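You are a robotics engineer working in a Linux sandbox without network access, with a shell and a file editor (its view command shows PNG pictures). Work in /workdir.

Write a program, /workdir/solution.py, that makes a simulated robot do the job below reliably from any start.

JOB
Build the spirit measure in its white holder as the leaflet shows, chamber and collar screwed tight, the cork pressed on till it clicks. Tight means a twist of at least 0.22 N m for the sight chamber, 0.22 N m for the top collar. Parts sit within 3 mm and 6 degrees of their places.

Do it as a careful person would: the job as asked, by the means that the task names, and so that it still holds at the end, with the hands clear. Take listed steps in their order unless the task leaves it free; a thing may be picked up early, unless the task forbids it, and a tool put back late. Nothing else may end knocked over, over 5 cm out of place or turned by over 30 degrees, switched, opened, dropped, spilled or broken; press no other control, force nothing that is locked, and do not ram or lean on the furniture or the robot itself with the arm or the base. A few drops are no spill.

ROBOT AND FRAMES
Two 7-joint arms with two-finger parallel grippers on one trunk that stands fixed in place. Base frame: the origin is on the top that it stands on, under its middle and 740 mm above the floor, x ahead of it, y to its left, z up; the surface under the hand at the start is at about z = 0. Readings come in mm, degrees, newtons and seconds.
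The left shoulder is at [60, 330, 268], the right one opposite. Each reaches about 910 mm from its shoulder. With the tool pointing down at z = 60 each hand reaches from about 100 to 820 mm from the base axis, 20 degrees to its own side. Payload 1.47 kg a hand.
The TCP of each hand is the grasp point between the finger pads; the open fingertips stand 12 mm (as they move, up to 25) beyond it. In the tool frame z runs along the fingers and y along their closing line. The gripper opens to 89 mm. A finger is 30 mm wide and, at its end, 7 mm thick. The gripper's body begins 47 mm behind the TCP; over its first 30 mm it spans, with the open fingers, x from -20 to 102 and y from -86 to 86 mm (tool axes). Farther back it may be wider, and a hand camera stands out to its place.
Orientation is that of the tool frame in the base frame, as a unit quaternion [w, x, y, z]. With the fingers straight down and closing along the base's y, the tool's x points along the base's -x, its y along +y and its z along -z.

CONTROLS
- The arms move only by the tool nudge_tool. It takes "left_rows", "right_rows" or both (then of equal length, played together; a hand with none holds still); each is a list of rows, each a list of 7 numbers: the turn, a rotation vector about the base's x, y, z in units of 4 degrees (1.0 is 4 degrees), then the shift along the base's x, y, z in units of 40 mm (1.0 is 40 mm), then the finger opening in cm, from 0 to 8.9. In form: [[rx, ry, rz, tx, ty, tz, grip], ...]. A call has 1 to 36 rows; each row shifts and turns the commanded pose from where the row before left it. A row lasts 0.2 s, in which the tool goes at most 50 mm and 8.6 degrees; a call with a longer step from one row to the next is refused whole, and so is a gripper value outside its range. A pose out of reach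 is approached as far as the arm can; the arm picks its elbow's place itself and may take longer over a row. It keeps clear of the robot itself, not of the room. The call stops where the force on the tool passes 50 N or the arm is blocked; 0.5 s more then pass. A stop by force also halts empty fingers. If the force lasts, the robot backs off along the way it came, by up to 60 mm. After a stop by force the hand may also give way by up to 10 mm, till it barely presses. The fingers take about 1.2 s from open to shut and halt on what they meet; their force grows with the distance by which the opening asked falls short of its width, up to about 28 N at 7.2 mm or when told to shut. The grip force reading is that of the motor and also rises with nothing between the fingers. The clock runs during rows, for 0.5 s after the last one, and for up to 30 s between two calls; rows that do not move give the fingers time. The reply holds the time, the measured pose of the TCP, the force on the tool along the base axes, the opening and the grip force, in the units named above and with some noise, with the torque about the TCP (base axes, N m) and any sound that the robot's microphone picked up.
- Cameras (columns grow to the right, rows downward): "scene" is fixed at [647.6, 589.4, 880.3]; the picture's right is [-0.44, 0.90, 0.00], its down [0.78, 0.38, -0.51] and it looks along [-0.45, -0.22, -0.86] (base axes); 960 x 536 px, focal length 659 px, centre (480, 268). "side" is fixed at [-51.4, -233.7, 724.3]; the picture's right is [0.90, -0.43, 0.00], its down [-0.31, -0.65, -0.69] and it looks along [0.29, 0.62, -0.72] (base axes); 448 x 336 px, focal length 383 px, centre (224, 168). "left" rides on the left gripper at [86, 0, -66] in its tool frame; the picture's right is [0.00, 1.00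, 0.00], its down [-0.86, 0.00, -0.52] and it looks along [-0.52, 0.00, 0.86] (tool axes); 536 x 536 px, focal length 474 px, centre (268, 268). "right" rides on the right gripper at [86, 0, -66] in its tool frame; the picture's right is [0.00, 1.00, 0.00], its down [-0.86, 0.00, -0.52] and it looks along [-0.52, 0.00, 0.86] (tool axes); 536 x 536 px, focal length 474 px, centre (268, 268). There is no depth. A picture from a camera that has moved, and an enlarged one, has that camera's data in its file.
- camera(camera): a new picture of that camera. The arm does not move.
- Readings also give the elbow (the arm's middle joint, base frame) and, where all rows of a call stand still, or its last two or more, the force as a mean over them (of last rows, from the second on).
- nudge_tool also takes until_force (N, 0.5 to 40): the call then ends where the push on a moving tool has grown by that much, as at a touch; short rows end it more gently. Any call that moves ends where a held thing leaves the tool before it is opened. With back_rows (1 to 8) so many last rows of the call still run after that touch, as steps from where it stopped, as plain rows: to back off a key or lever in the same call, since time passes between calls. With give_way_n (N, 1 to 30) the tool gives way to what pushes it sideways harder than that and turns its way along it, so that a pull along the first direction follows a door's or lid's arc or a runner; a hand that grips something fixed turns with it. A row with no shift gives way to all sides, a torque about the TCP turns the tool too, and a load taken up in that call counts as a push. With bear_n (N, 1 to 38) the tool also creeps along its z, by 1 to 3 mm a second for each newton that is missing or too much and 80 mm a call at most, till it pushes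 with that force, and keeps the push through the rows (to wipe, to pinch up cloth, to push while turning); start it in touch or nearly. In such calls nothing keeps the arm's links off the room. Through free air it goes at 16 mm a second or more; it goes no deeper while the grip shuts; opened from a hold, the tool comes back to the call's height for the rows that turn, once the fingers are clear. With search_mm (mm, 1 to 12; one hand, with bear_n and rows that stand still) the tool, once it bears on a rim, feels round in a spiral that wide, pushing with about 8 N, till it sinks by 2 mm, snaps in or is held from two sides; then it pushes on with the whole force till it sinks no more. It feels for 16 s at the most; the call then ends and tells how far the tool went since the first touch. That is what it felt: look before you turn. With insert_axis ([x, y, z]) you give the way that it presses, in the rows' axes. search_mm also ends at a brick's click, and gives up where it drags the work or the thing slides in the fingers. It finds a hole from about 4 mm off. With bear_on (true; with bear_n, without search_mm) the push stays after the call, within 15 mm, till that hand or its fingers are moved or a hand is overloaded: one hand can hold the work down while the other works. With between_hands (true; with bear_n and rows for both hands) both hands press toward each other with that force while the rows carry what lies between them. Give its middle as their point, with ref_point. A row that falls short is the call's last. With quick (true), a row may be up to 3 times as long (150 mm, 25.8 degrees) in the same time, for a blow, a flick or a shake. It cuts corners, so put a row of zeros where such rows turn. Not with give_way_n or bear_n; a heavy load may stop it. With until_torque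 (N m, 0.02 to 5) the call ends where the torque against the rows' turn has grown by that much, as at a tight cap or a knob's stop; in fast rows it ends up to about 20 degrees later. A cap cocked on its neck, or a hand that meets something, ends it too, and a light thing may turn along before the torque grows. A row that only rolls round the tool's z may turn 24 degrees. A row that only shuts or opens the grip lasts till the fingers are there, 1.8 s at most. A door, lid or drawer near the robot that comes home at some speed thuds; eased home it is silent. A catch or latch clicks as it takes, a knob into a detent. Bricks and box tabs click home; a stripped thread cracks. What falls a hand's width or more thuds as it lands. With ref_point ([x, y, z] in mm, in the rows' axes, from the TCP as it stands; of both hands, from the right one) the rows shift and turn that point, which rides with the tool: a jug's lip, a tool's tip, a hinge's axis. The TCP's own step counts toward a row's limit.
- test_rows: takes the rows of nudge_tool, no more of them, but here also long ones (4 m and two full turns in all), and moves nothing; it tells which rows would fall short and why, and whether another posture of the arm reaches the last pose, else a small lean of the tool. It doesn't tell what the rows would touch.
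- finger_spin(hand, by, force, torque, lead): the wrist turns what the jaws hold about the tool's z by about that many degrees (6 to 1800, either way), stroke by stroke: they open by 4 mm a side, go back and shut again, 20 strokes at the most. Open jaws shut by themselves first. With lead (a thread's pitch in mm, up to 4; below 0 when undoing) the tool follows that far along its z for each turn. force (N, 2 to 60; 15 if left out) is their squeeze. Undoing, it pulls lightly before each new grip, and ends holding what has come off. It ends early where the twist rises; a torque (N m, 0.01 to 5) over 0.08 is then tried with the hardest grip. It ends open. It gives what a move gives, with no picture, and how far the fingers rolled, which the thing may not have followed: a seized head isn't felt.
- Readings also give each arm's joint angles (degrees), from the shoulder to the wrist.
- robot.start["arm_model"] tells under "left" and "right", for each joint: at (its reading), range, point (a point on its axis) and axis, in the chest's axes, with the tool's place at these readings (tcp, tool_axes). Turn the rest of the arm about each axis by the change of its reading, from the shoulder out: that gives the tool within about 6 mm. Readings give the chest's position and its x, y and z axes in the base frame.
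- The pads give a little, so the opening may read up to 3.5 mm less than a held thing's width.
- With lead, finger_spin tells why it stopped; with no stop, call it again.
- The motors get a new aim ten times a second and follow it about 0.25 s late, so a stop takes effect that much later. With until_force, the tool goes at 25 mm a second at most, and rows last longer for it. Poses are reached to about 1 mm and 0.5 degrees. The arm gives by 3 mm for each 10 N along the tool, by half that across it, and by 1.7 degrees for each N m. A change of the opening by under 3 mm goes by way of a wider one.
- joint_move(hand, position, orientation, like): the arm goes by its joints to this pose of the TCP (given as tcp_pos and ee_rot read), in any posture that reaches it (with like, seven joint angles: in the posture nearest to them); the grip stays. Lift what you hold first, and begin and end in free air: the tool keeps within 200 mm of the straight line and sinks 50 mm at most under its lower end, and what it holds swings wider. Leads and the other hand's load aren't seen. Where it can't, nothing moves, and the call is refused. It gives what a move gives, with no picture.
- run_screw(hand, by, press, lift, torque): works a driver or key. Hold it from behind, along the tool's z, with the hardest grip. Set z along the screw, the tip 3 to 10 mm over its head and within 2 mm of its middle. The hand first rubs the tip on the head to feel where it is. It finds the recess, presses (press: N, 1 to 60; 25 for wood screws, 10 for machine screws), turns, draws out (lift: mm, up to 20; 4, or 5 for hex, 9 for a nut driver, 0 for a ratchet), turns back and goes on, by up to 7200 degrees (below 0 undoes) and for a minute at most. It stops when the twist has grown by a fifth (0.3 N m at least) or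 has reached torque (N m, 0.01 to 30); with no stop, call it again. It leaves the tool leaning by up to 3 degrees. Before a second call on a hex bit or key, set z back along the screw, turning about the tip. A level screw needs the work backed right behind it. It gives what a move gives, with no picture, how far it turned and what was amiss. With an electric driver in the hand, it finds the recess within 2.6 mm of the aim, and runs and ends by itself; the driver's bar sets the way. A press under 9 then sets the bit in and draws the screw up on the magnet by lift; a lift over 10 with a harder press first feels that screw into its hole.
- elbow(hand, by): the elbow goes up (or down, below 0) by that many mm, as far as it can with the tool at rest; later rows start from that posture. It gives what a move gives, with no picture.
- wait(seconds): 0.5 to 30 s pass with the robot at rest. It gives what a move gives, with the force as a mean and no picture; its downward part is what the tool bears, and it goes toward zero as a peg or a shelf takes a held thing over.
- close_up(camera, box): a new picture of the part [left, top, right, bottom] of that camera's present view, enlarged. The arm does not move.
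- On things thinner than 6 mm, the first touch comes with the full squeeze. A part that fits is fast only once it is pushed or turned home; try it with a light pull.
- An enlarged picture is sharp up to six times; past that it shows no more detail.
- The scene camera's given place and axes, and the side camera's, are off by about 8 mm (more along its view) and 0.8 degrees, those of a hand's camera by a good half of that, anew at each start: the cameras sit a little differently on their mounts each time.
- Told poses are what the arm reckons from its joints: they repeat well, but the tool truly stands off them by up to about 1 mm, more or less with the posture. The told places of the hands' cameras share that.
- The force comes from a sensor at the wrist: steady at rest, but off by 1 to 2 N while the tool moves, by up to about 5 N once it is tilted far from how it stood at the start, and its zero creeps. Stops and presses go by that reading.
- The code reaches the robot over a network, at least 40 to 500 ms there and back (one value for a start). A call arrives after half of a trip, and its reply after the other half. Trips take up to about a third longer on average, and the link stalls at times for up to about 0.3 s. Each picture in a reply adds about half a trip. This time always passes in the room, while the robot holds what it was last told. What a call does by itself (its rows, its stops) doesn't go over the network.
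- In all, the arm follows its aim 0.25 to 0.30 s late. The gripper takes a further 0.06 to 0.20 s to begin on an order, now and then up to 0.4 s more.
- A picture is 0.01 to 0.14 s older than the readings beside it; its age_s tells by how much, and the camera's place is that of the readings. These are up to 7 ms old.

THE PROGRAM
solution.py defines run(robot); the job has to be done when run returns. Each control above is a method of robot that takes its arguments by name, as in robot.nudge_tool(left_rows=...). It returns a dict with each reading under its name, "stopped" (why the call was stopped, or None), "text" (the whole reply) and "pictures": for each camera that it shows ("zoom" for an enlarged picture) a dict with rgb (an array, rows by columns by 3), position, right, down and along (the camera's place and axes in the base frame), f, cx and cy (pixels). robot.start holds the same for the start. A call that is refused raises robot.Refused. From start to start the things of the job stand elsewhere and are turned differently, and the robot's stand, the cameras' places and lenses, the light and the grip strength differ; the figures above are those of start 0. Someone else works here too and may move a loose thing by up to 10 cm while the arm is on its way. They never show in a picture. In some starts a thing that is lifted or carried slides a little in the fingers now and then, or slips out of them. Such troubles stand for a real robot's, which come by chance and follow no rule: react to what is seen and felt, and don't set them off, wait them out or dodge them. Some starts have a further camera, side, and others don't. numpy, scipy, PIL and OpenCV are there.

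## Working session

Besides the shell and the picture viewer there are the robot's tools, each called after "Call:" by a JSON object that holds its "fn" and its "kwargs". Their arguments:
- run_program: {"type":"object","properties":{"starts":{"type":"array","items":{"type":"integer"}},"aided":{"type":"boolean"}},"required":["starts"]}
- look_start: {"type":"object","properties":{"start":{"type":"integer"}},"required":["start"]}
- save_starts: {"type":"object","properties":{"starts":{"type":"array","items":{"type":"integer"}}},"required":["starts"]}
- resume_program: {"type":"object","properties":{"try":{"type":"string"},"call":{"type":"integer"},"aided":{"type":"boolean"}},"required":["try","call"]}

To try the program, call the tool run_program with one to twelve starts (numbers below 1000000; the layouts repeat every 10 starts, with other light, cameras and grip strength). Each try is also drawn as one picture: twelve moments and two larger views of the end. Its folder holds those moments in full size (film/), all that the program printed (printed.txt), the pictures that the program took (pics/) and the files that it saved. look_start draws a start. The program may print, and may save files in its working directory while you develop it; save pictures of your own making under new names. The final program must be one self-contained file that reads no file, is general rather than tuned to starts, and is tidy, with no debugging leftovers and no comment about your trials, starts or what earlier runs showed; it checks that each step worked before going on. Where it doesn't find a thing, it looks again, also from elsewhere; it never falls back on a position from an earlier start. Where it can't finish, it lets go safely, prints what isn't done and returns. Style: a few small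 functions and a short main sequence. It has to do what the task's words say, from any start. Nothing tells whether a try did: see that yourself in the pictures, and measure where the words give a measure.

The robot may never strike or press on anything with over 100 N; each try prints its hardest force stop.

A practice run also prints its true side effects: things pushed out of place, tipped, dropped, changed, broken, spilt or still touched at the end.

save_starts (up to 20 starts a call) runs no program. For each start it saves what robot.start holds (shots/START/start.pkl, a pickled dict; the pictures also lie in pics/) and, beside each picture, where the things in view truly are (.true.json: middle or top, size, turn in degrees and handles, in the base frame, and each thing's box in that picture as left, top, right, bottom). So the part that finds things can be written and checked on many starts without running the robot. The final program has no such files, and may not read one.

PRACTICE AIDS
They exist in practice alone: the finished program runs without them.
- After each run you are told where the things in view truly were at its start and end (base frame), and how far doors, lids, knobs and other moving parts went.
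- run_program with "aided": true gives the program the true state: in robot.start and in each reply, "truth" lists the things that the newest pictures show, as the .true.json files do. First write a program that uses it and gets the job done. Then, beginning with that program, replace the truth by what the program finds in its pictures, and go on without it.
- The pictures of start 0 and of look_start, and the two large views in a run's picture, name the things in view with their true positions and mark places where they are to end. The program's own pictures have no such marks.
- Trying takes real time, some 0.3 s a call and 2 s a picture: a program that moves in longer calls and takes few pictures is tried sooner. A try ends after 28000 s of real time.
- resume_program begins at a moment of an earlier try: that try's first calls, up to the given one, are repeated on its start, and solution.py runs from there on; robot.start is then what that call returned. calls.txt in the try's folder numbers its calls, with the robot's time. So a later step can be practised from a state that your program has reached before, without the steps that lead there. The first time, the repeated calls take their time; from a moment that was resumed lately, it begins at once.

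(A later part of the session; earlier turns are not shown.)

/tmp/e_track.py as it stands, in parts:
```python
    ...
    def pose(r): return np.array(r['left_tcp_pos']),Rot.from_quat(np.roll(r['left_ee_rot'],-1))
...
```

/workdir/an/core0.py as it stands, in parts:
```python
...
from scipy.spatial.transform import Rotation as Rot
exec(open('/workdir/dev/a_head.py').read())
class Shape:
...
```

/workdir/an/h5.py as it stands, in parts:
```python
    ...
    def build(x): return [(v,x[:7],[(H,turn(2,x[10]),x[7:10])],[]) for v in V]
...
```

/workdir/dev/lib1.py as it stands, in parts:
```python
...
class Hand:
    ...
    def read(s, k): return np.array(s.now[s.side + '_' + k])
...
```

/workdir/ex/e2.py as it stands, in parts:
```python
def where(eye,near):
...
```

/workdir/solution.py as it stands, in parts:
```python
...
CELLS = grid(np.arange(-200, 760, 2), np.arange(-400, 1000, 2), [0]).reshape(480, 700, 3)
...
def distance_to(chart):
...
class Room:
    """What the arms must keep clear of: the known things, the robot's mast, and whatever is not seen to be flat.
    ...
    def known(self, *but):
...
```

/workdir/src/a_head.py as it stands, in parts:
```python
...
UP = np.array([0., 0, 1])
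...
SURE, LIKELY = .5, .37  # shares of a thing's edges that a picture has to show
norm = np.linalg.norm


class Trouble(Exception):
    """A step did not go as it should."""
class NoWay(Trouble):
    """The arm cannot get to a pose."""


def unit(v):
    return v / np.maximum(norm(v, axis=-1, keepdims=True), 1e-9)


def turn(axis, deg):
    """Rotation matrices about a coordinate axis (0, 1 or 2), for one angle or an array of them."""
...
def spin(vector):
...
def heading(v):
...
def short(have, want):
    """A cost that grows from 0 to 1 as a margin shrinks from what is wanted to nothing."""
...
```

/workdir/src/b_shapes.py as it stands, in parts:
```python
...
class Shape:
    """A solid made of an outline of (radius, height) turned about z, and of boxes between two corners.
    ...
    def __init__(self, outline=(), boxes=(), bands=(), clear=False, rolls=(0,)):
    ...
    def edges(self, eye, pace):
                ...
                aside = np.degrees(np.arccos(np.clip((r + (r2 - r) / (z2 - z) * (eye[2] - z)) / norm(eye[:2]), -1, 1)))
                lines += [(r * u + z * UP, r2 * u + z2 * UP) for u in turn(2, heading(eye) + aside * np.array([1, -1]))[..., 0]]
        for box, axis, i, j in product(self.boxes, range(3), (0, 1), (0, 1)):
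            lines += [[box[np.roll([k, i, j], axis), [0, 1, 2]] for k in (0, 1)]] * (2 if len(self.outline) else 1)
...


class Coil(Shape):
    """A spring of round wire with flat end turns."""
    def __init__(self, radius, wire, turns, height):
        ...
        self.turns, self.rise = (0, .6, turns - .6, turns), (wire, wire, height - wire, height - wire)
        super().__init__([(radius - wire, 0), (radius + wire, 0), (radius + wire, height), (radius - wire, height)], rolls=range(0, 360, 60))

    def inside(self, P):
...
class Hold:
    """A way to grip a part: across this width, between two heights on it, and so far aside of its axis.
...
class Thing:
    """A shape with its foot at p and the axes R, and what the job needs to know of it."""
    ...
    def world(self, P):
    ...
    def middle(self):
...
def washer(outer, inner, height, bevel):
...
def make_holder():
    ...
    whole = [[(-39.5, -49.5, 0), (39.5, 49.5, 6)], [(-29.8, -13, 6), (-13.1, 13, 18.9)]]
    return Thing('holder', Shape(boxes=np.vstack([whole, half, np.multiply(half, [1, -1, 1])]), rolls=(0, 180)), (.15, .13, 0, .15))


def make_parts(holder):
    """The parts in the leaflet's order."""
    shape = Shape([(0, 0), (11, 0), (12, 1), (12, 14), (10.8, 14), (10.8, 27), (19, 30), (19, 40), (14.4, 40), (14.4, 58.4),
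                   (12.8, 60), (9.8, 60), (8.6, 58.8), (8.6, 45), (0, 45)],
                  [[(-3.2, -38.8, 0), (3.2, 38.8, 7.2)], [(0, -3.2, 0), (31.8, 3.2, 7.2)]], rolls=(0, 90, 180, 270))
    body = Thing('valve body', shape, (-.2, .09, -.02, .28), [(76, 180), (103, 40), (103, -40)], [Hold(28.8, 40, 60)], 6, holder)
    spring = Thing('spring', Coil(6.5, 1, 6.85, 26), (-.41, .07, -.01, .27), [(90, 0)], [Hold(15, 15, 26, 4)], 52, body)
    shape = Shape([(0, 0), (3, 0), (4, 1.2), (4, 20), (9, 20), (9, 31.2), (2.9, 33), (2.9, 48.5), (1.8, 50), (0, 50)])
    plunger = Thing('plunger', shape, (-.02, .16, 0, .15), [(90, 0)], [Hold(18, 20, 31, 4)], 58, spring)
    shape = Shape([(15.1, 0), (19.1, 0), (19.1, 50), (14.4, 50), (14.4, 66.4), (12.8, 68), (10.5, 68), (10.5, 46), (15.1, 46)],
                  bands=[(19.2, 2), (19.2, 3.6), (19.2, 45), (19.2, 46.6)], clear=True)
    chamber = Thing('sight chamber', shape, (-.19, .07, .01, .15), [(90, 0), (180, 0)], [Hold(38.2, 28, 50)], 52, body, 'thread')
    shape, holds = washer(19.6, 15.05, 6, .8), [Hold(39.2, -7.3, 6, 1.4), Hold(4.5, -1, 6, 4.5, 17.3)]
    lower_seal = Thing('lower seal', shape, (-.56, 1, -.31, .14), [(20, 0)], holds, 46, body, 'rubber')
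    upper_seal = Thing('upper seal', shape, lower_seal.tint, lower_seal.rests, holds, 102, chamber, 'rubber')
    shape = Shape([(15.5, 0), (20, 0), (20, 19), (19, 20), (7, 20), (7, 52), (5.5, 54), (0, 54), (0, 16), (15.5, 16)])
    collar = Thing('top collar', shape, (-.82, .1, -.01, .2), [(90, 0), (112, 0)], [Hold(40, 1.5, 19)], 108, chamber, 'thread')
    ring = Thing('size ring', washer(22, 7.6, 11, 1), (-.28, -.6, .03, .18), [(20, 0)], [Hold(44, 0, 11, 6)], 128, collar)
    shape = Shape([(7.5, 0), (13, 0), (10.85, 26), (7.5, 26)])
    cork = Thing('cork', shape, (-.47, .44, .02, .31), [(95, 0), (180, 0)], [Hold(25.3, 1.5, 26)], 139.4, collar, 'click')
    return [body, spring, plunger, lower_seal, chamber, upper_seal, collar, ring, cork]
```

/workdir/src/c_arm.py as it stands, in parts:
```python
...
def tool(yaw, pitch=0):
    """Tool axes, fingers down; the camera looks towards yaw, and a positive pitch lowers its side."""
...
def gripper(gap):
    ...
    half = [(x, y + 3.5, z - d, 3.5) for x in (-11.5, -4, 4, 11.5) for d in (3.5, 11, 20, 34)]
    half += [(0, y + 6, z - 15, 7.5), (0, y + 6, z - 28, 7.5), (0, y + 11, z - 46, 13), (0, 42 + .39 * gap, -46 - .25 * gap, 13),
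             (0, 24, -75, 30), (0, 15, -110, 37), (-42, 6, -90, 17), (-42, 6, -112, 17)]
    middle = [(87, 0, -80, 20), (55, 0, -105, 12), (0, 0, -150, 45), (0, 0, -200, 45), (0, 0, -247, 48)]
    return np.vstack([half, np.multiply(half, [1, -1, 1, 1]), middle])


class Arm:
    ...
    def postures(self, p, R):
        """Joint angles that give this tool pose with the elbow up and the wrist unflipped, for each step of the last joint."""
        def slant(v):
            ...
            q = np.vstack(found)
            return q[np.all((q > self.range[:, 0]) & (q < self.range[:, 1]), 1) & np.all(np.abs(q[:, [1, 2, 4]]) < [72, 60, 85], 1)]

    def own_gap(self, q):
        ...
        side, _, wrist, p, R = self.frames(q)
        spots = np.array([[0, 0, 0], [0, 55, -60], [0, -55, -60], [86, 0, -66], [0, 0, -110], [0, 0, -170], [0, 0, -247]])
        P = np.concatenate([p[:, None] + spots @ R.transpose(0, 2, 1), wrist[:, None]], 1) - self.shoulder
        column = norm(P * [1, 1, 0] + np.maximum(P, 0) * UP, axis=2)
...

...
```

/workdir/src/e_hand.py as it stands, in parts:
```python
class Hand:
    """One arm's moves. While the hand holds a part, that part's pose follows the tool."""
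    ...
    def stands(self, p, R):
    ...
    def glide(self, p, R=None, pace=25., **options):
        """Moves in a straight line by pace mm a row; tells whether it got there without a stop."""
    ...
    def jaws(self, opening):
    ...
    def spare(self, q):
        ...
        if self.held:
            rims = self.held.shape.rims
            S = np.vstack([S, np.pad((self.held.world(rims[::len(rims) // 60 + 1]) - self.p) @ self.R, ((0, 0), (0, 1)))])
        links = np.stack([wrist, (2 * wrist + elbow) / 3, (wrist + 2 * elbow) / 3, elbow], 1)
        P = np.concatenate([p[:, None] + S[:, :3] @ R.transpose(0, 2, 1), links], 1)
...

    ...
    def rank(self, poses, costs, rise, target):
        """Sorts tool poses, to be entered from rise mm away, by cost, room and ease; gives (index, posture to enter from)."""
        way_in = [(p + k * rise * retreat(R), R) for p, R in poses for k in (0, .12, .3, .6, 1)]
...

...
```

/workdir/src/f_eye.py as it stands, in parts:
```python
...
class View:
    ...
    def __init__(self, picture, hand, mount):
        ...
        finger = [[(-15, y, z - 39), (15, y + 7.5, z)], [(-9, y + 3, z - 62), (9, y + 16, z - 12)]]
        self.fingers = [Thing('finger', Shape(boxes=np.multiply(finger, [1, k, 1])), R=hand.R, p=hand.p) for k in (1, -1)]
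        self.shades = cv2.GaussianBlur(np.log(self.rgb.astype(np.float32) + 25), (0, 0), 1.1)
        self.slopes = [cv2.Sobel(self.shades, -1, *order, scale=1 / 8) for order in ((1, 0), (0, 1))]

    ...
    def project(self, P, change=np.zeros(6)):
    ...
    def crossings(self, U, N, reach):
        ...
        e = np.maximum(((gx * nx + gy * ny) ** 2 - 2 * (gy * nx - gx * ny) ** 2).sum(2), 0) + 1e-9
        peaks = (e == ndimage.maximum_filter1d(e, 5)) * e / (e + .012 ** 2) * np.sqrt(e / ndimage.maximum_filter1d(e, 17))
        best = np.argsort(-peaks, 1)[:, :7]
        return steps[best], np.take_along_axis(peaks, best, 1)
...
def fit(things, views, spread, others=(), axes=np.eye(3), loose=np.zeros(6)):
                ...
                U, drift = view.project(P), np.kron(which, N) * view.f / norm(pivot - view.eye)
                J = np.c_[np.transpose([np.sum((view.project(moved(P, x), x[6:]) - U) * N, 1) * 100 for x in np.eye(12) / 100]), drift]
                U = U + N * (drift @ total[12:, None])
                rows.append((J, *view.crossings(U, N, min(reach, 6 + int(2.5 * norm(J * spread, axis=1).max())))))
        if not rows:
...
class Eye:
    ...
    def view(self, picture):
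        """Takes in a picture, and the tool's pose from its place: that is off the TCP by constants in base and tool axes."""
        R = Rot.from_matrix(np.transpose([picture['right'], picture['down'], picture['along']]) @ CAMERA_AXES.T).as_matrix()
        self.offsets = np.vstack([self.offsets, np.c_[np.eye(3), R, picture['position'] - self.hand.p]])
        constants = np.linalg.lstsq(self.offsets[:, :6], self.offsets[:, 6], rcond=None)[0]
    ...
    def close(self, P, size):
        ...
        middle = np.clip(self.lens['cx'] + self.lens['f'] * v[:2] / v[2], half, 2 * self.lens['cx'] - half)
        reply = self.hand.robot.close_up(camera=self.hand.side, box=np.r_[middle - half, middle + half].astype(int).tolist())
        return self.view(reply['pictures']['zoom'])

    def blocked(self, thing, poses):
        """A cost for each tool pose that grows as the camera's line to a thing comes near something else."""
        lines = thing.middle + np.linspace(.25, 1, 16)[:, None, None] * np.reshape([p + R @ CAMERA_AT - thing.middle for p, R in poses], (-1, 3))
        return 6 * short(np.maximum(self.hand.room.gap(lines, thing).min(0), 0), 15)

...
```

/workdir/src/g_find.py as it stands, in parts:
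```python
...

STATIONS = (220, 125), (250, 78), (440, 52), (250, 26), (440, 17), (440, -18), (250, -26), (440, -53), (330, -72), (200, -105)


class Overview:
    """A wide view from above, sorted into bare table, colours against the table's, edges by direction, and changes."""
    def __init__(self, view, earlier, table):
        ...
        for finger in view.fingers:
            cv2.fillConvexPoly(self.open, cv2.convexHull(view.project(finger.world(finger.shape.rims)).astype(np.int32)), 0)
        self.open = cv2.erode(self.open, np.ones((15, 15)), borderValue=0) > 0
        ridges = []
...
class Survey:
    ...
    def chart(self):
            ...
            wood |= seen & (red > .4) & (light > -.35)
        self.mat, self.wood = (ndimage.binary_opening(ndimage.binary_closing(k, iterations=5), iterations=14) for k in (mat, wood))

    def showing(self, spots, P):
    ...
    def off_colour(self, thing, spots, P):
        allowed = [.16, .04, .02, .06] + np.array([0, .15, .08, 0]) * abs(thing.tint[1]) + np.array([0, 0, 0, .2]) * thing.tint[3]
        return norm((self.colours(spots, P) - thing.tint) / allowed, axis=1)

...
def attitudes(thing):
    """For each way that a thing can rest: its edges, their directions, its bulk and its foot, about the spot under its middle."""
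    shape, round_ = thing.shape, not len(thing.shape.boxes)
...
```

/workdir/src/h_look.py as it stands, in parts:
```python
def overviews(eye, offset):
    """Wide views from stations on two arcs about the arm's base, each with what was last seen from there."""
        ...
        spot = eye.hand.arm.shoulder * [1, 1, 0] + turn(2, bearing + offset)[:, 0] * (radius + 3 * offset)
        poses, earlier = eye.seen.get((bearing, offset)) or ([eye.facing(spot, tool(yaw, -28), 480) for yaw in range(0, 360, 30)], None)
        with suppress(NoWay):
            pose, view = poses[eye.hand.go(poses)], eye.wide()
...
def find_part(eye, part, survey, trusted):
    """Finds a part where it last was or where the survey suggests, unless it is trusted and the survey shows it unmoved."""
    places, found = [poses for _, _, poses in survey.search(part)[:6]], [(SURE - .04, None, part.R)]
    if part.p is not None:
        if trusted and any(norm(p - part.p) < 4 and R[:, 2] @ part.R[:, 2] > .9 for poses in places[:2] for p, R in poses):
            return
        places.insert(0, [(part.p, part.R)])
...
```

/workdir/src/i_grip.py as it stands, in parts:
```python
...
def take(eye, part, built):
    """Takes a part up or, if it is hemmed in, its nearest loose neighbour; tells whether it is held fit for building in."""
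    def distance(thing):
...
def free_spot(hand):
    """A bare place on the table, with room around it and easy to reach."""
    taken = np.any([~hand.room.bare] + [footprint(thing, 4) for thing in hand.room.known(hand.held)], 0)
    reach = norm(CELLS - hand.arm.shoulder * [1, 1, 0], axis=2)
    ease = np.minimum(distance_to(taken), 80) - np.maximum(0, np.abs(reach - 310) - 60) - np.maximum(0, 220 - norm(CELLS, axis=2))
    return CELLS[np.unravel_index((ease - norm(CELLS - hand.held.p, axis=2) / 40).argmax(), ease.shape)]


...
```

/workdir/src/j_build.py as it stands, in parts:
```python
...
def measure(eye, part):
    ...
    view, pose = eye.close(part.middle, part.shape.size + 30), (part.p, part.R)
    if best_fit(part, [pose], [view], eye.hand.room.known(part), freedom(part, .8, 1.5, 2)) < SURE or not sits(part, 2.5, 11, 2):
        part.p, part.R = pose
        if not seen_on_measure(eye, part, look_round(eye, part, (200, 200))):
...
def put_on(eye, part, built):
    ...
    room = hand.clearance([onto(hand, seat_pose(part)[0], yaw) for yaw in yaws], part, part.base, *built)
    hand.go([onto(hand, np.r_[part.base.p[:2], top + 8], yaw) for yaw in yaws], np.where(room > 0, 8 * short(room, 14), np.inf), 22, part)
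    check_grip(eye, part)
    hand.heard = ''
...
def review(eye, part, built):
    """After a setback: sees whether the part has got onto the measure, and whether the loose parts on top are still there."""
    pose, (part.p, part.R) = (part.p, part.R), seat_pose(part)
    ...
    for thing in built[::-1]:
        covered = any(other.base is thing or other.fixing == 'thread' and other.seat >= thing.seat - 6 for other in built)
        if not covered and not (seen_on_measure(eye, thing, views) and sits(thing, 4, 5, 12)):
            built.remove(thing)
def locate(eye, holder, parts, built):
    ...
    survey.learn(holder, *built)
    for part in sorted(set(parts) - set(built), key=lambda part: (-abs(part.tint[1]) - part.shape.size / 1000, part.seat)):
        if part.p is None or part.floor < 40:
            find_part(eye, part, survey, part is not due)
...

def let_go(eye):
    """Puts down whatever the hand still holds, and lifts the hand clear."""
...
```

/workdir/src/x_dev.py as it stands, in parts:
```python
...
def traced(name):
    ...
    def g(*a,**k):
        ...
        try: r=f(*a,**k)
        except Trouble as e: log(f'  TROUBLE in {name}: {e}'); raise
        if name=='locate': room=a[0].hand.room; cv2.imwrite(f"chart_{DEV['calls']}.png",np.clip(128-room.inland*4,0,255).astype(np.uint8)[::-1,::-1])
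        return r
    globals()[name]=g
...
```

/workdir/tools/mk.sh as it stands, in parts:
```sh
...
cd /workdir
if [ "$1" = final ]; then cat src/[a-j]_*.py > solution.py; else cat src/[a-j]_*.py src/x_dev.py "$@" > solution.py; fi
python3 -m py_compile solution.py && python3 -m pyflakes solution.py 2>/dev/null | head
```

```bash
cd /workdir && cp -r src old/src_v6 && python3 - <<'E'
exec(open('/workdir/tools/sub.py').read())
b='b_shapes.py'
sub(b,'''                lines += [(r * u + z * UP, r2 * u + z2 * UP) for u in turn(2, heading(eye) + aside * np.array([1, -1]))[..., 0]]
''','''                sides = turn(2, heading(eye) + aside * np.array([1, -1]))[..., 0]
                lines += [(r * u + z * UP, r2 * u + z2 * UP) for u in sides]
''')
sub(b,'''        super().__init__([(radius - wire, 0), (radius + wire, 0), (radius + wire, height), (radius - wire, height)], rolls=range(0, 360, 60))
''','''        inner, outer = radius - wire, radius + wire
        super().__init__([(inner, 0), (outer, 0), (outer, height), (inner, height)], rolls=range(0, 360, 60))
''')
sub(b,'''    return Thing('holder', Shape(boxes=np.vstack([whole, half, np.multiply(half, [1, -1, 1])]), rolls=(0, 180)), (.15, .13, 0, .15))
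''','''    boxes = np.vstack([whole, half, np.multiply(half, [1, -1, 1])])
    return Thing('holder', Shape(boxes=boxes, rolls=(0, 180)), (.15, .13, 0, .15))
''')
s=open('src/b_shapes.py').read(); i=s.index('def make_parts')
s=s[:i]+'''def make_parts(holder):
    """The parts in the leaflet's order."""
    shape = Shape([(0, 0), (11, 0), (12, 1), (12, 14), (10.8, 14), (10.8, 27), (19, 30), (19, 40), (14.4, 40),
                   (14.4, 58.4), (12.8, 60), (9.8, 60), (8.6, 58.8), (8.6, 45), (0, 45)],
                  [[(-3.2, -38.8, 0), (3.2, 38.8, 7.2)], [(0, -3.2, 0), (31.8, 3.2, 7.2)]], rolls=(0, 90, 180, 270))
    rests = [(76, 180), (103, 40), (103, -40)]
    body = Thing('valve body', shape, (-.2, .09, -.02, .28), rests, [Hold(28.8, 40, 60)], 6, holder)

    shape = Coil(6.5, 1, 6.85, 26)
    spring = Thing('spring', shape, (-.41, .07, -.01, .27), [(90, 0)], [Hold(15, 15, 26, 4)], 52, body)

    shape = Shape([(0, 0), (3, 0), (4, 1.2), (4, 20), (9, 20), (9, 31.2), (2.9, 33), (2.9, 48.5), (1.8, 50), (0, 50)])
    plunger = Thing('plunger', shape, (-.02, .16, 0, .15), [(90, 0)], [Hold(18, 20, 31, 4)], 58, spring)

    shape = Shape([(15.1, 0), (19.1, 0), (19.1, 50), (14.4, 50), (14.4, 66.4), (12.8, 68), (10.5, 68), (10.5, 46),
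                   (15.1, 46)], bands=[(19.2, 2), (19.2, 3.6), (19.2, 45), (19.2, 46.6)], clear=True)
    rests = [(90, 0), (180, 0)]
    chamber = Thing('sight chamber', shape, (-.19, .07, .01, .15), rests, [Hold(38.2, 28, 50)], 52, body, 'thread')

    shape, holds = washer(19.6, 15.05, 6, .8), [Hold(39.2, -7.3, 6, 1.4), Hold(4.5, -1, 6, 4.5, 17.3)]
    lower_seal = Thing('lower seal', shape, (-.56, 1, -.31, .14), [(20, 0)], holds, 46, body, 'rubber')
    upper_seal = Thing('upper seal', shape, lower_seal.tint, lower_seal.rests, holds, 102, chamber, 'rubber')

    shape = Shape([(15.5, 0), (20, 0), (20, 19), (19, 20), (7, 20), (7, 52), (5.5, 54), (0, 54), (0, 16), (15.5, 16)])
    rests = [(90, 0), (112, 0)]
    collar = Thing('top collar', shape, (-.82, .1, -.01, .2), rests, [Hold(40, 1.5, 19)], 108, chamber, 'thread')

    shape = washer(22, 7.6, 11, 1)
    ring = Thing('size ring', shape, (-.28, -.6, .03, .18), [(20, 0)], [Hold(44, 0, 11, 6)], 128, collar)

    shape, rests = Shape([(7.5, 0), (13, 0), (10.85, 26), (7.5, 26)]), [(95, 0), (180, 0)]
    cork = Thing('cork', shape, (-.47, .44, .02, .31), rests, [Hold(25.3, 1.5, 26)], 139.4, collar, 'click')
    return [body, spring, plunger, lower_seal, chamber, upper_seal, collar, ring, cork]

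'''
open('src/b_shapes.py','w').write(s)
c='c_arm.py'
sub(c,'''    half += [(0, y + 6, z - 15, 7.5), (0, y + 6, z - 28, 7.5), (0, y + 11, z - 46, 13), (0, 42 + .39 * gap, -46 - .25 * gap, 13),
             (0, 24, -75, 30), (0, 15, -110, 37), (-42, 6, -90, 17), (-42, 6, -112, 17)]
''','''    half += [(0, y + 6, z - 15, 7.5), (0, y + 6, z - 28, 7.5), (0, y + 11, z - 46, 13),
             (0, 42 + .39 * gap, -46 - .25 * gap, 13), (0, 24, -75, 30), (0, 15, -110, 37),
             (-42, 6, -90, 17), (-42, 6, -112, 17)]
''')
sub(c,'''"""Joint angles that give this tool pose with the elbow up and the wrist unflipped, for each step of the last joint."""''','''"""Joint angles for a tool pose with the elbow up and the wrist unflipped, in steps of the last joint."""''')
sub(c,'''            return q[np.all((q > self.range[:, 0]) & (q < self.range[:, 1]), 1) & np.all(np.abs(q[:, [1, 2, 4]]) < [72, 60, 85], 1)]
''','''            q = q[np.all((q > self.range[:, 0]) & (q < self.range[:, 1]), 1)]
        return q[np.all(np.abs(q[:, [1, 2, 4]]) < [72, 60, 85], 1)]
''')
sub(c,'''        spots = np.array([[0, 0, 0], [0, 55, -60], [0, -55, -60], [86, 0, -66], [0, 0, -110], [0, 0, -170], [0, 0, -247]])
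''','''        spots = [[0, 0, 0], [0, 55, -60], [0, -55, -60], [86, 0, -66], [0, 0, -110], [0, 0, -170], [0, 0, -247]]
''')
e='e_hand.py'
sub(e,'''            rims = self.held.shape.rims
            S = np.vstack([S, np.pad((self.held.world(rims[::len(rims) // 60 + 1]) - self.p) @ self.R, ((0, 0), (0, 1)))])
''','''            rims = (self.held.world(self.held.shape.rims) - self.p) @ self.R
            S = np.vstack([S, np.pad(rims[::len(rims) // 60 + 1], ((0, 0), (0, 1)))])
''')
sub(e,'''"""Sorts tool poses, to be entered from rise mm away, by cost, room and ease; gives (index, posture to enter from)."""''','''"""Sorts tool poses by cost, room and ease; gives each one's index and a posture rise mm before it."""''')
f='f_eye.py'
sub(f,'''        self.fingers = [Thing('finger', Shape(boxes=np.multiply(finger, [1, k, 1])), R=hand.R, p=hand.p) for k in (1, -1)]
''','''        shapes = [Shape(boxes=np.multiply(finger, [1, side, 1])) for side in (1, -1)]
        self.fingers = [Thing('finger', shape, p=hand.p, R=hand.R) for shape in shapes]
''')
sub(f,'''        peaks = (e == ndimage.maximum_filter1d(e, 5)) * e / (e + .012 ** 2) * np.sqrt(e / ndimage.maximum_filter1d(e, 17))
''','''        peaks = e / (e + .012 ** 2) * np.sqrt(e / ndimage.maximum_filter1d(e, 17))
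        peaks *= e == ndimage.maximum_filter1d(e, 5)
''')
sub(f,'''                J = np.c_[np.transpose([np.sum((view.project(moved(P, x), x[6:]) - U) * N, 1) * 100 for x in np.eye(12) / 100]), drift]
                U = U + N * (drift @ total[12:, None])
''','''                slopes = [np.sum((view.project(moved(P, x), x[6:]) - U) * N, 1) * 100 for x in np.eye(12) / 100]
                J, U = np.c_[np.transpose(slopes), drift], U + N * (drift @ total[12:, None])
''')
sub(f,'''        """Takes in a picture, and the tool's pose from its place: that is off the TCP by constants in base and tool axes."""
        R = Rot.from_matrix(np.transpose([picture['right'], picture['down'], picture['along']]) @ CAMERA_AXES.T).as_matrix()
''','''        """Takes in a picture, and the tool's pose from its place, which is off the TCP by constant amounts."""
        axes = np.transpose([picture['right'], picture['down'], picture['along']])
        R = Rot.from_matrix(axes @ CAMERA_AXES.T).as_matrix()
''')
sub(f,'''        reply = self.hand.robot.close_up(camera=self.hand.side, box=np.r_[middle - half, middle + half].astype(int).tolist())
        return self.view(reply['pictures']['zoom'])
''','''        box = np.r_[middle - half, middle + half].astype(int).tolist()
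        return self.view(self.hand.robot.close_up(camera=self.hand.side, box=box)['pictures']['zoom'])
''')
sub(f,'''        lines = thing.middle + np.linspace(.25, 1, 16)[:, None, None] * np.reshape([p + R @ CAMERA_AT - thing.middle for p, R in poses], (-1, 3))
''','''        rays = np.reshape([p + R @ CAMERA_AT for p, R in poses], (-1, 3)) - thing.middle
        lines = thing.middle + np.linspace(.25, 1, 16)[:, None, None] * rays
''')
g='g_find.py'
sub(g,'''STATIONS = (220, 125), (250, 78), (440, 52), (250, 26), (440, 17), (440, -18), (250, -26), (440, -53), (330, -72), (200, -105)


''','')
sub(g,'''            cv2.fillConvexPoly(self.open, cv2.convexHull(view.project(finger.world(finger.shape.rims)).astype(np.int32)), 0)
''','''            rims = view.project(finger.world(finger.shape.rims)).astype(np.int32)
            cv2.fillConvexPoly(self.open, cv2.convexHull(rims), 0)
''')
sub(g,'''        self.mat, self.wood = (ndimage.binary_opening(ndimage.binary_closing(k, iterations=5), iterations=14) for k in (mat, wood))
''','''        self.mat, self.wood = (ndimage.binary_opening(ndimage.binary_closing(patch, iterations=5), iterations=14)
                               for patch in (mat, wood))
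''')
sub(g,'''        allowed = [.16, .04, .02, .06] + np.array([0, .15, .08, 0]) * abs(thing.tint[1]) + np.array([0, 0, 0, .2]) * thing.tint[3]
''','''        _, red, _, mottle = np.abs(thing.tint)
        allowed = .16, .04 + .15 * red, .02 + .08 * red, .06 + .2 * mottle
''')
sub(g,'''"""For each way that a thing can rest: its edges, their directions, its bulk and its foot, about the spot under its middle."""''','''"""For each way that a thing can rest on a spot: its tilt, axes, edges, their directions, its bulk and its foot."""''')
h='h_look.py'
sub(h,'''def overviews(eye, offset):''','''# ---------------------------------------------------------------- looking

STATIONS = [(220, 125), (250, 78), (440, 52), (250, 26), (440, 17),
            (440, -18), (250, -26), (440, -53), (330, -72), (200, -105)]  # distance and bearing from the arm's base


def overviews(eye, offset):''')
sub(h,'''        poses, earlier = eye.seen.get((bearing, offset)) or ([eye.facing(spot, tool(yaw, -28), 480) for yaw in range(0, 360, 30)], None)
''','''        poses = [eye.facing(spot, tool(yaw, -28), 480) for yaw in range(0, 360, 30)]
        poses, earlier = eye.seen.get((bearing, offset), (poses, None))
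''')
sub(h,'''    """Finds a part where it last was or where the survey suggests, unless it is trusted and the survey shows it unmoved."""''','''    """Finds a part where it last was or where the survey suggests; a trusted one that shows unmoved is left at that."""''')
sub(h,'''        if trusted and any(norm(p - part.p) < 4 and R[:, 2] @ part.R[:, 2] > .9 for poses in places[:2] for p, R in poses):
''','''        if trusted and any(norm(p - part.p) < 4 and R[:, 2] @ part.R[:, 2] > .9 for p, R in sum(places[:2], [])):
''')
i='i_grip.py'
sub(i,'''    """Takes a part up or, if it is hemmed in, its nearest loose neighbour; tells whether it is held fit for building in."""''','''    """Takes up a part or, if it is hemmed in, its nearest loose neighbour; tells whether it can be built in as held."""''')
sub(i,'''    """A bare place on the table, with room around it and easy to reach."""''','''    """A bare place on the table: with room around it, easy to reach, and away from the edge where the robot stands."""''')
sub(i,'''    ease = np.minimum(distance_to(taken), 80) - np.maximum(0, np.abs(reach - 310) - 60) - np.maximum(0, 220 - norm(CELLS, axis=2))
    return CELLS[np.unravel_index((ease - norm(CELLS - hand.held.p, axis=2) / 40).argmax(), ease.shape)]
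''','''    faults = [80 - distance_to(taken), np.abs(reach - 310) - 60, 220 - norm(CELLS, axis=2), .3 * (140 - CELLS[..., 0])]
    cost = np.maximum(faults, 0).sum(0) + norm(CELLS - hand.held.p, axis=2) / 40
    return CELLS[np.unravel_index(cost.argmin(), cost.shape)]
''')
j='j_build.py'
sub(j,'''    if best_fit(part, [pose], [view], eye.hand.room.known(part), freedom(part, .8, 1.5, 2)) < SURE or not sits(part, 2.5, 11, 2):
''','''    match = best_fit(part, [pose], [view], eye.hand.room.known(part), freedom(part, .8, 1.5, 2))
    if match < SURE or not sits(part, 2.5, 11, 2):
''')
sub(j,'''    hand.go([onto(hand, np.r_[part.base.p[:2], top + 8], yaw) for yaw in yaws], np.where(room > 0, 8 * short(room, 14), np.inf), 22, part)
''','''    costs = np.where(room > 0, 8 * short(room, 14), np.inf)
    hand.go([onto(hand, np.r_[part.base.p[:2], top + 8], yaw) for yaw in yaws], costs, 22, part)
''')
sub(j,'''    """After a setback: sees whether the part has got onto the measure, and whether the loose parts on top are still there."""''','''    """After a setback, sees whether the part has got onto the measure and the loose ones on top are still there."""''')
sub(j,'''        covered = any(other.base is thing or other.fixing == 'thread' and other.seat >= thing.seat - 6 for other in built)
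''','''        covered = any(cap.base is thing or cap.fixing == 'thread' and cap.seat >= thing.seat - 6 for cap in built)
''')
sub(j,'''    for part in sorted(set(parts) - set(built), key=lambda part: (-abs(part.tint[1]) - part.shape.size / 1000, part.seat)):
''','''    plainest_first = sorted(parts, key=lambda part: -abs(part.tint[1]) - part.shape.size / 1000)
    for part in (part for part in plainest_first if part not in built):
''')
s=open('src/j_build.py').read(); k=s.index('def let_go')
s=s[:k]+'''def build(eye, holder, parts, built):
    """Finds what is still to be built in, and adds it part by part."""
    locate(eye, holder, parts, built)
    for part in (part for part in parts if part not in built):
        if part.p is None:
            raise Trouble(f'the {part.name} was not found')
        add(eye, part, built)
        built.append(part)


def let_go(eye):
    """Puts down whatever the hand still holds, on a free spot or else right there, and lifts the hand clear."""
    hand, part = eye.hand, eye.hand.held
    with suppress(*SETBACKS):
        rise(hand, 40)
        if part:
            if hand.gap < hand.grip + 1.5:
                check_grip(eye, part)
            set_down(eye)
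    if hand.held:
        with suppress(*SETBACKS):
            if hand.gap > hand.grip + 1.5:
                lower(hand, -10, 3)
                release(hand)
        hand.held, part.p, part.squash[1] = None, None, 1


def park(hand):
    """Takes the idle arm out of the other's way."""
    with suppress(Trouble):
        hand.go([(np.array([330., -520, 400]), tool(yaw)) for yaw in (90, 120, 150, 180)])


def run(robot):
    holder, built = make_holder(), []
    parts = make_parts(holder)
    room = Room([holder, *parts])
    park(Hand(robot, 'right', room))
    eye = Eye(Hand(robot, 'left', room))
    for attempt in range(ATTEMPTS):
        eye.hand.whim = attempt
        try:
            build(eye, holder, parts, built)
        except SETBACKS as why:
            print('Setback:', why)
        let_go(eye)
        if len(built) == len(parts):
            return
    print('Not done:', ', '.join(part.name for part in parts if part not in built))
'''
open('src/j_build.py','w').write(s)
sub('a_head.py','''    """The arm cannot get to a pose."""

''','''    """The arm cannot get to a pose."""


SETBACKS = Trouble, ValueError  # the latter where a picture or a plan leaves nothing to compute with

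''')
sub('a_head.py','''norm = np.linalg.norm
''','''ATTEMPTS = 14
norm = np.linalg.norm
''')
sub('x_dev.py','''        except Trouble as e: log(f'  TROUBLE in {name}: {e}'); raise
''','''        except Trouble as e: log(f'  TROUBLE in {name}: {e}'); raise
        except Exception: log(traceback.format_exc()); raise
''')
E
tools/mk.sh final; awk 'length>120{print FILENAME":"FNR": "$0}' solution.py; python3 -m pycodestyle --max-line-length=120 solution.py 2>&1 | head; grep -n -B3 -A2 "^# ---" solution.py | grep -v "^--$" | cut -c1-80 | head -70
```

```text
python3.13: No module named pycodestyle
66-    return np.maximum(0, 1 - have / want) ** 2
67-
68-
69:# ---------------------------------------------------------------- the things
70-
71-class Shape:
246-    return [body, spring, plunger, lower_seal, chamber, upper_seal, collar, 
247-
248-
249:# ---------------------------------------------------------------- the arm
250-
251-def tool(yaw, pitch=0):
344-        return self.strain(self.postures(p, R)).min(initial=30)
345-
346-
347:# ---------------------------------------------------------------- the room
348-
349-CELLS = grid(np.arange(-200, 760, 2), np.arange(-400, 1000, 2), [0]).reshape
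524-        raise NoWay('the arm cannot get there')
525-
526-
527:# ---------------------------------------------------------------- the hand 
528-
529-CAMERA_AT, CAMERA_AXES = np.array([86.3, 0, -66.3]), turn(1, -31.06) @ turn(
679-        """The tool pose with axes R that has P straight ahead of the camera
680-        return P - R @ (CAMERA_AT + distance * CAMERA_AXES[:, 2]), R
681-
682:# ---------------------------------------------------------------- finding t
683-
684-class Overview:
838-    return places
839-
840-
841:# ---------------------------------------------------------------- looking
842-
843-STATIONS = [(220, 125), (250, 78), (440, 52), (250, 26), (440, 17),
938-    _, part.p, part.R = max(found, key=lambda entry: entry[0])
939-
940-
941:# ---------------------------------------------------------------- taking an
942-
943-PITCHES = 0, 10, 20, 30, 44, 75, 90, 103, 116, 130, -10, -20, -30, -44, -58,
1111-    part.p = part.p - UP * part.floor
1112-
1113-
1114:# ---------------------------------------------------------------- building
1115-
1116-def seat_pose(part):
```

```bash
cd /workdir && printf '\n' >> src/f_eye.py && cat > ex/inject.py <<'F'
_put=put_on; INJ={}
def put_on(eye,part,built):
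    hand=eye.hand
    if not INJ:
        rng=INJ['rng']=np.random.default_rng(int(abs(hand.robot.start['pictures']['scene']['position'][0])*1000))
        names=[t.name for t in hand.room.things[1:]]; INJ['left']=set(rng.choice(names,4,replace=False)); log('INJECT plan',INJ['left'])
    for x in DEV['all'].values():
        if x['name']=='drying board': INJ['board']=x
    if part.name in INJ['left']:
        INJ['left'].discard(part.name); rng=INJ['rng']; top=max(t.top for t in [part.base,*built])
        if 'board' in INJ and rng.random()<BOARD:
            foot=np.r_[np.array(INJ['board']['centre'][:2])+rng.uniform(-55,55,2),rng.uniform(60,100)]; mode='board'
        else:
            s=rng.uniform(.1,.85); foot=part.p*(1-s)+np.r_[part.base.p[:2],top+30]*s; mode=f'path {s:.2f}'
        try: hand.go([onto(hand,foot,y) for y in range(0,360,15)],0,1,part)
        except NoWay: log('INJECT no way'); return _put(eye,part,built)
        g=hand.grip; Q=spin(hand.R[:,1]*rng.uniform(-25,25)); hand.glide(hand.aim[0],Q@hand.aim[1])
        log('INJECT',part.name,mode,part.p); hand.jaws(part.hold.opening+8); hand.jaws(g)
        raise Trouble(f'INJECTED drop of {part.name} {mode}')
    return _put(eye,part,built)
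BOARD=.5
F
tools/mk.sh ex/inject.py
```

```text
(no output)
```

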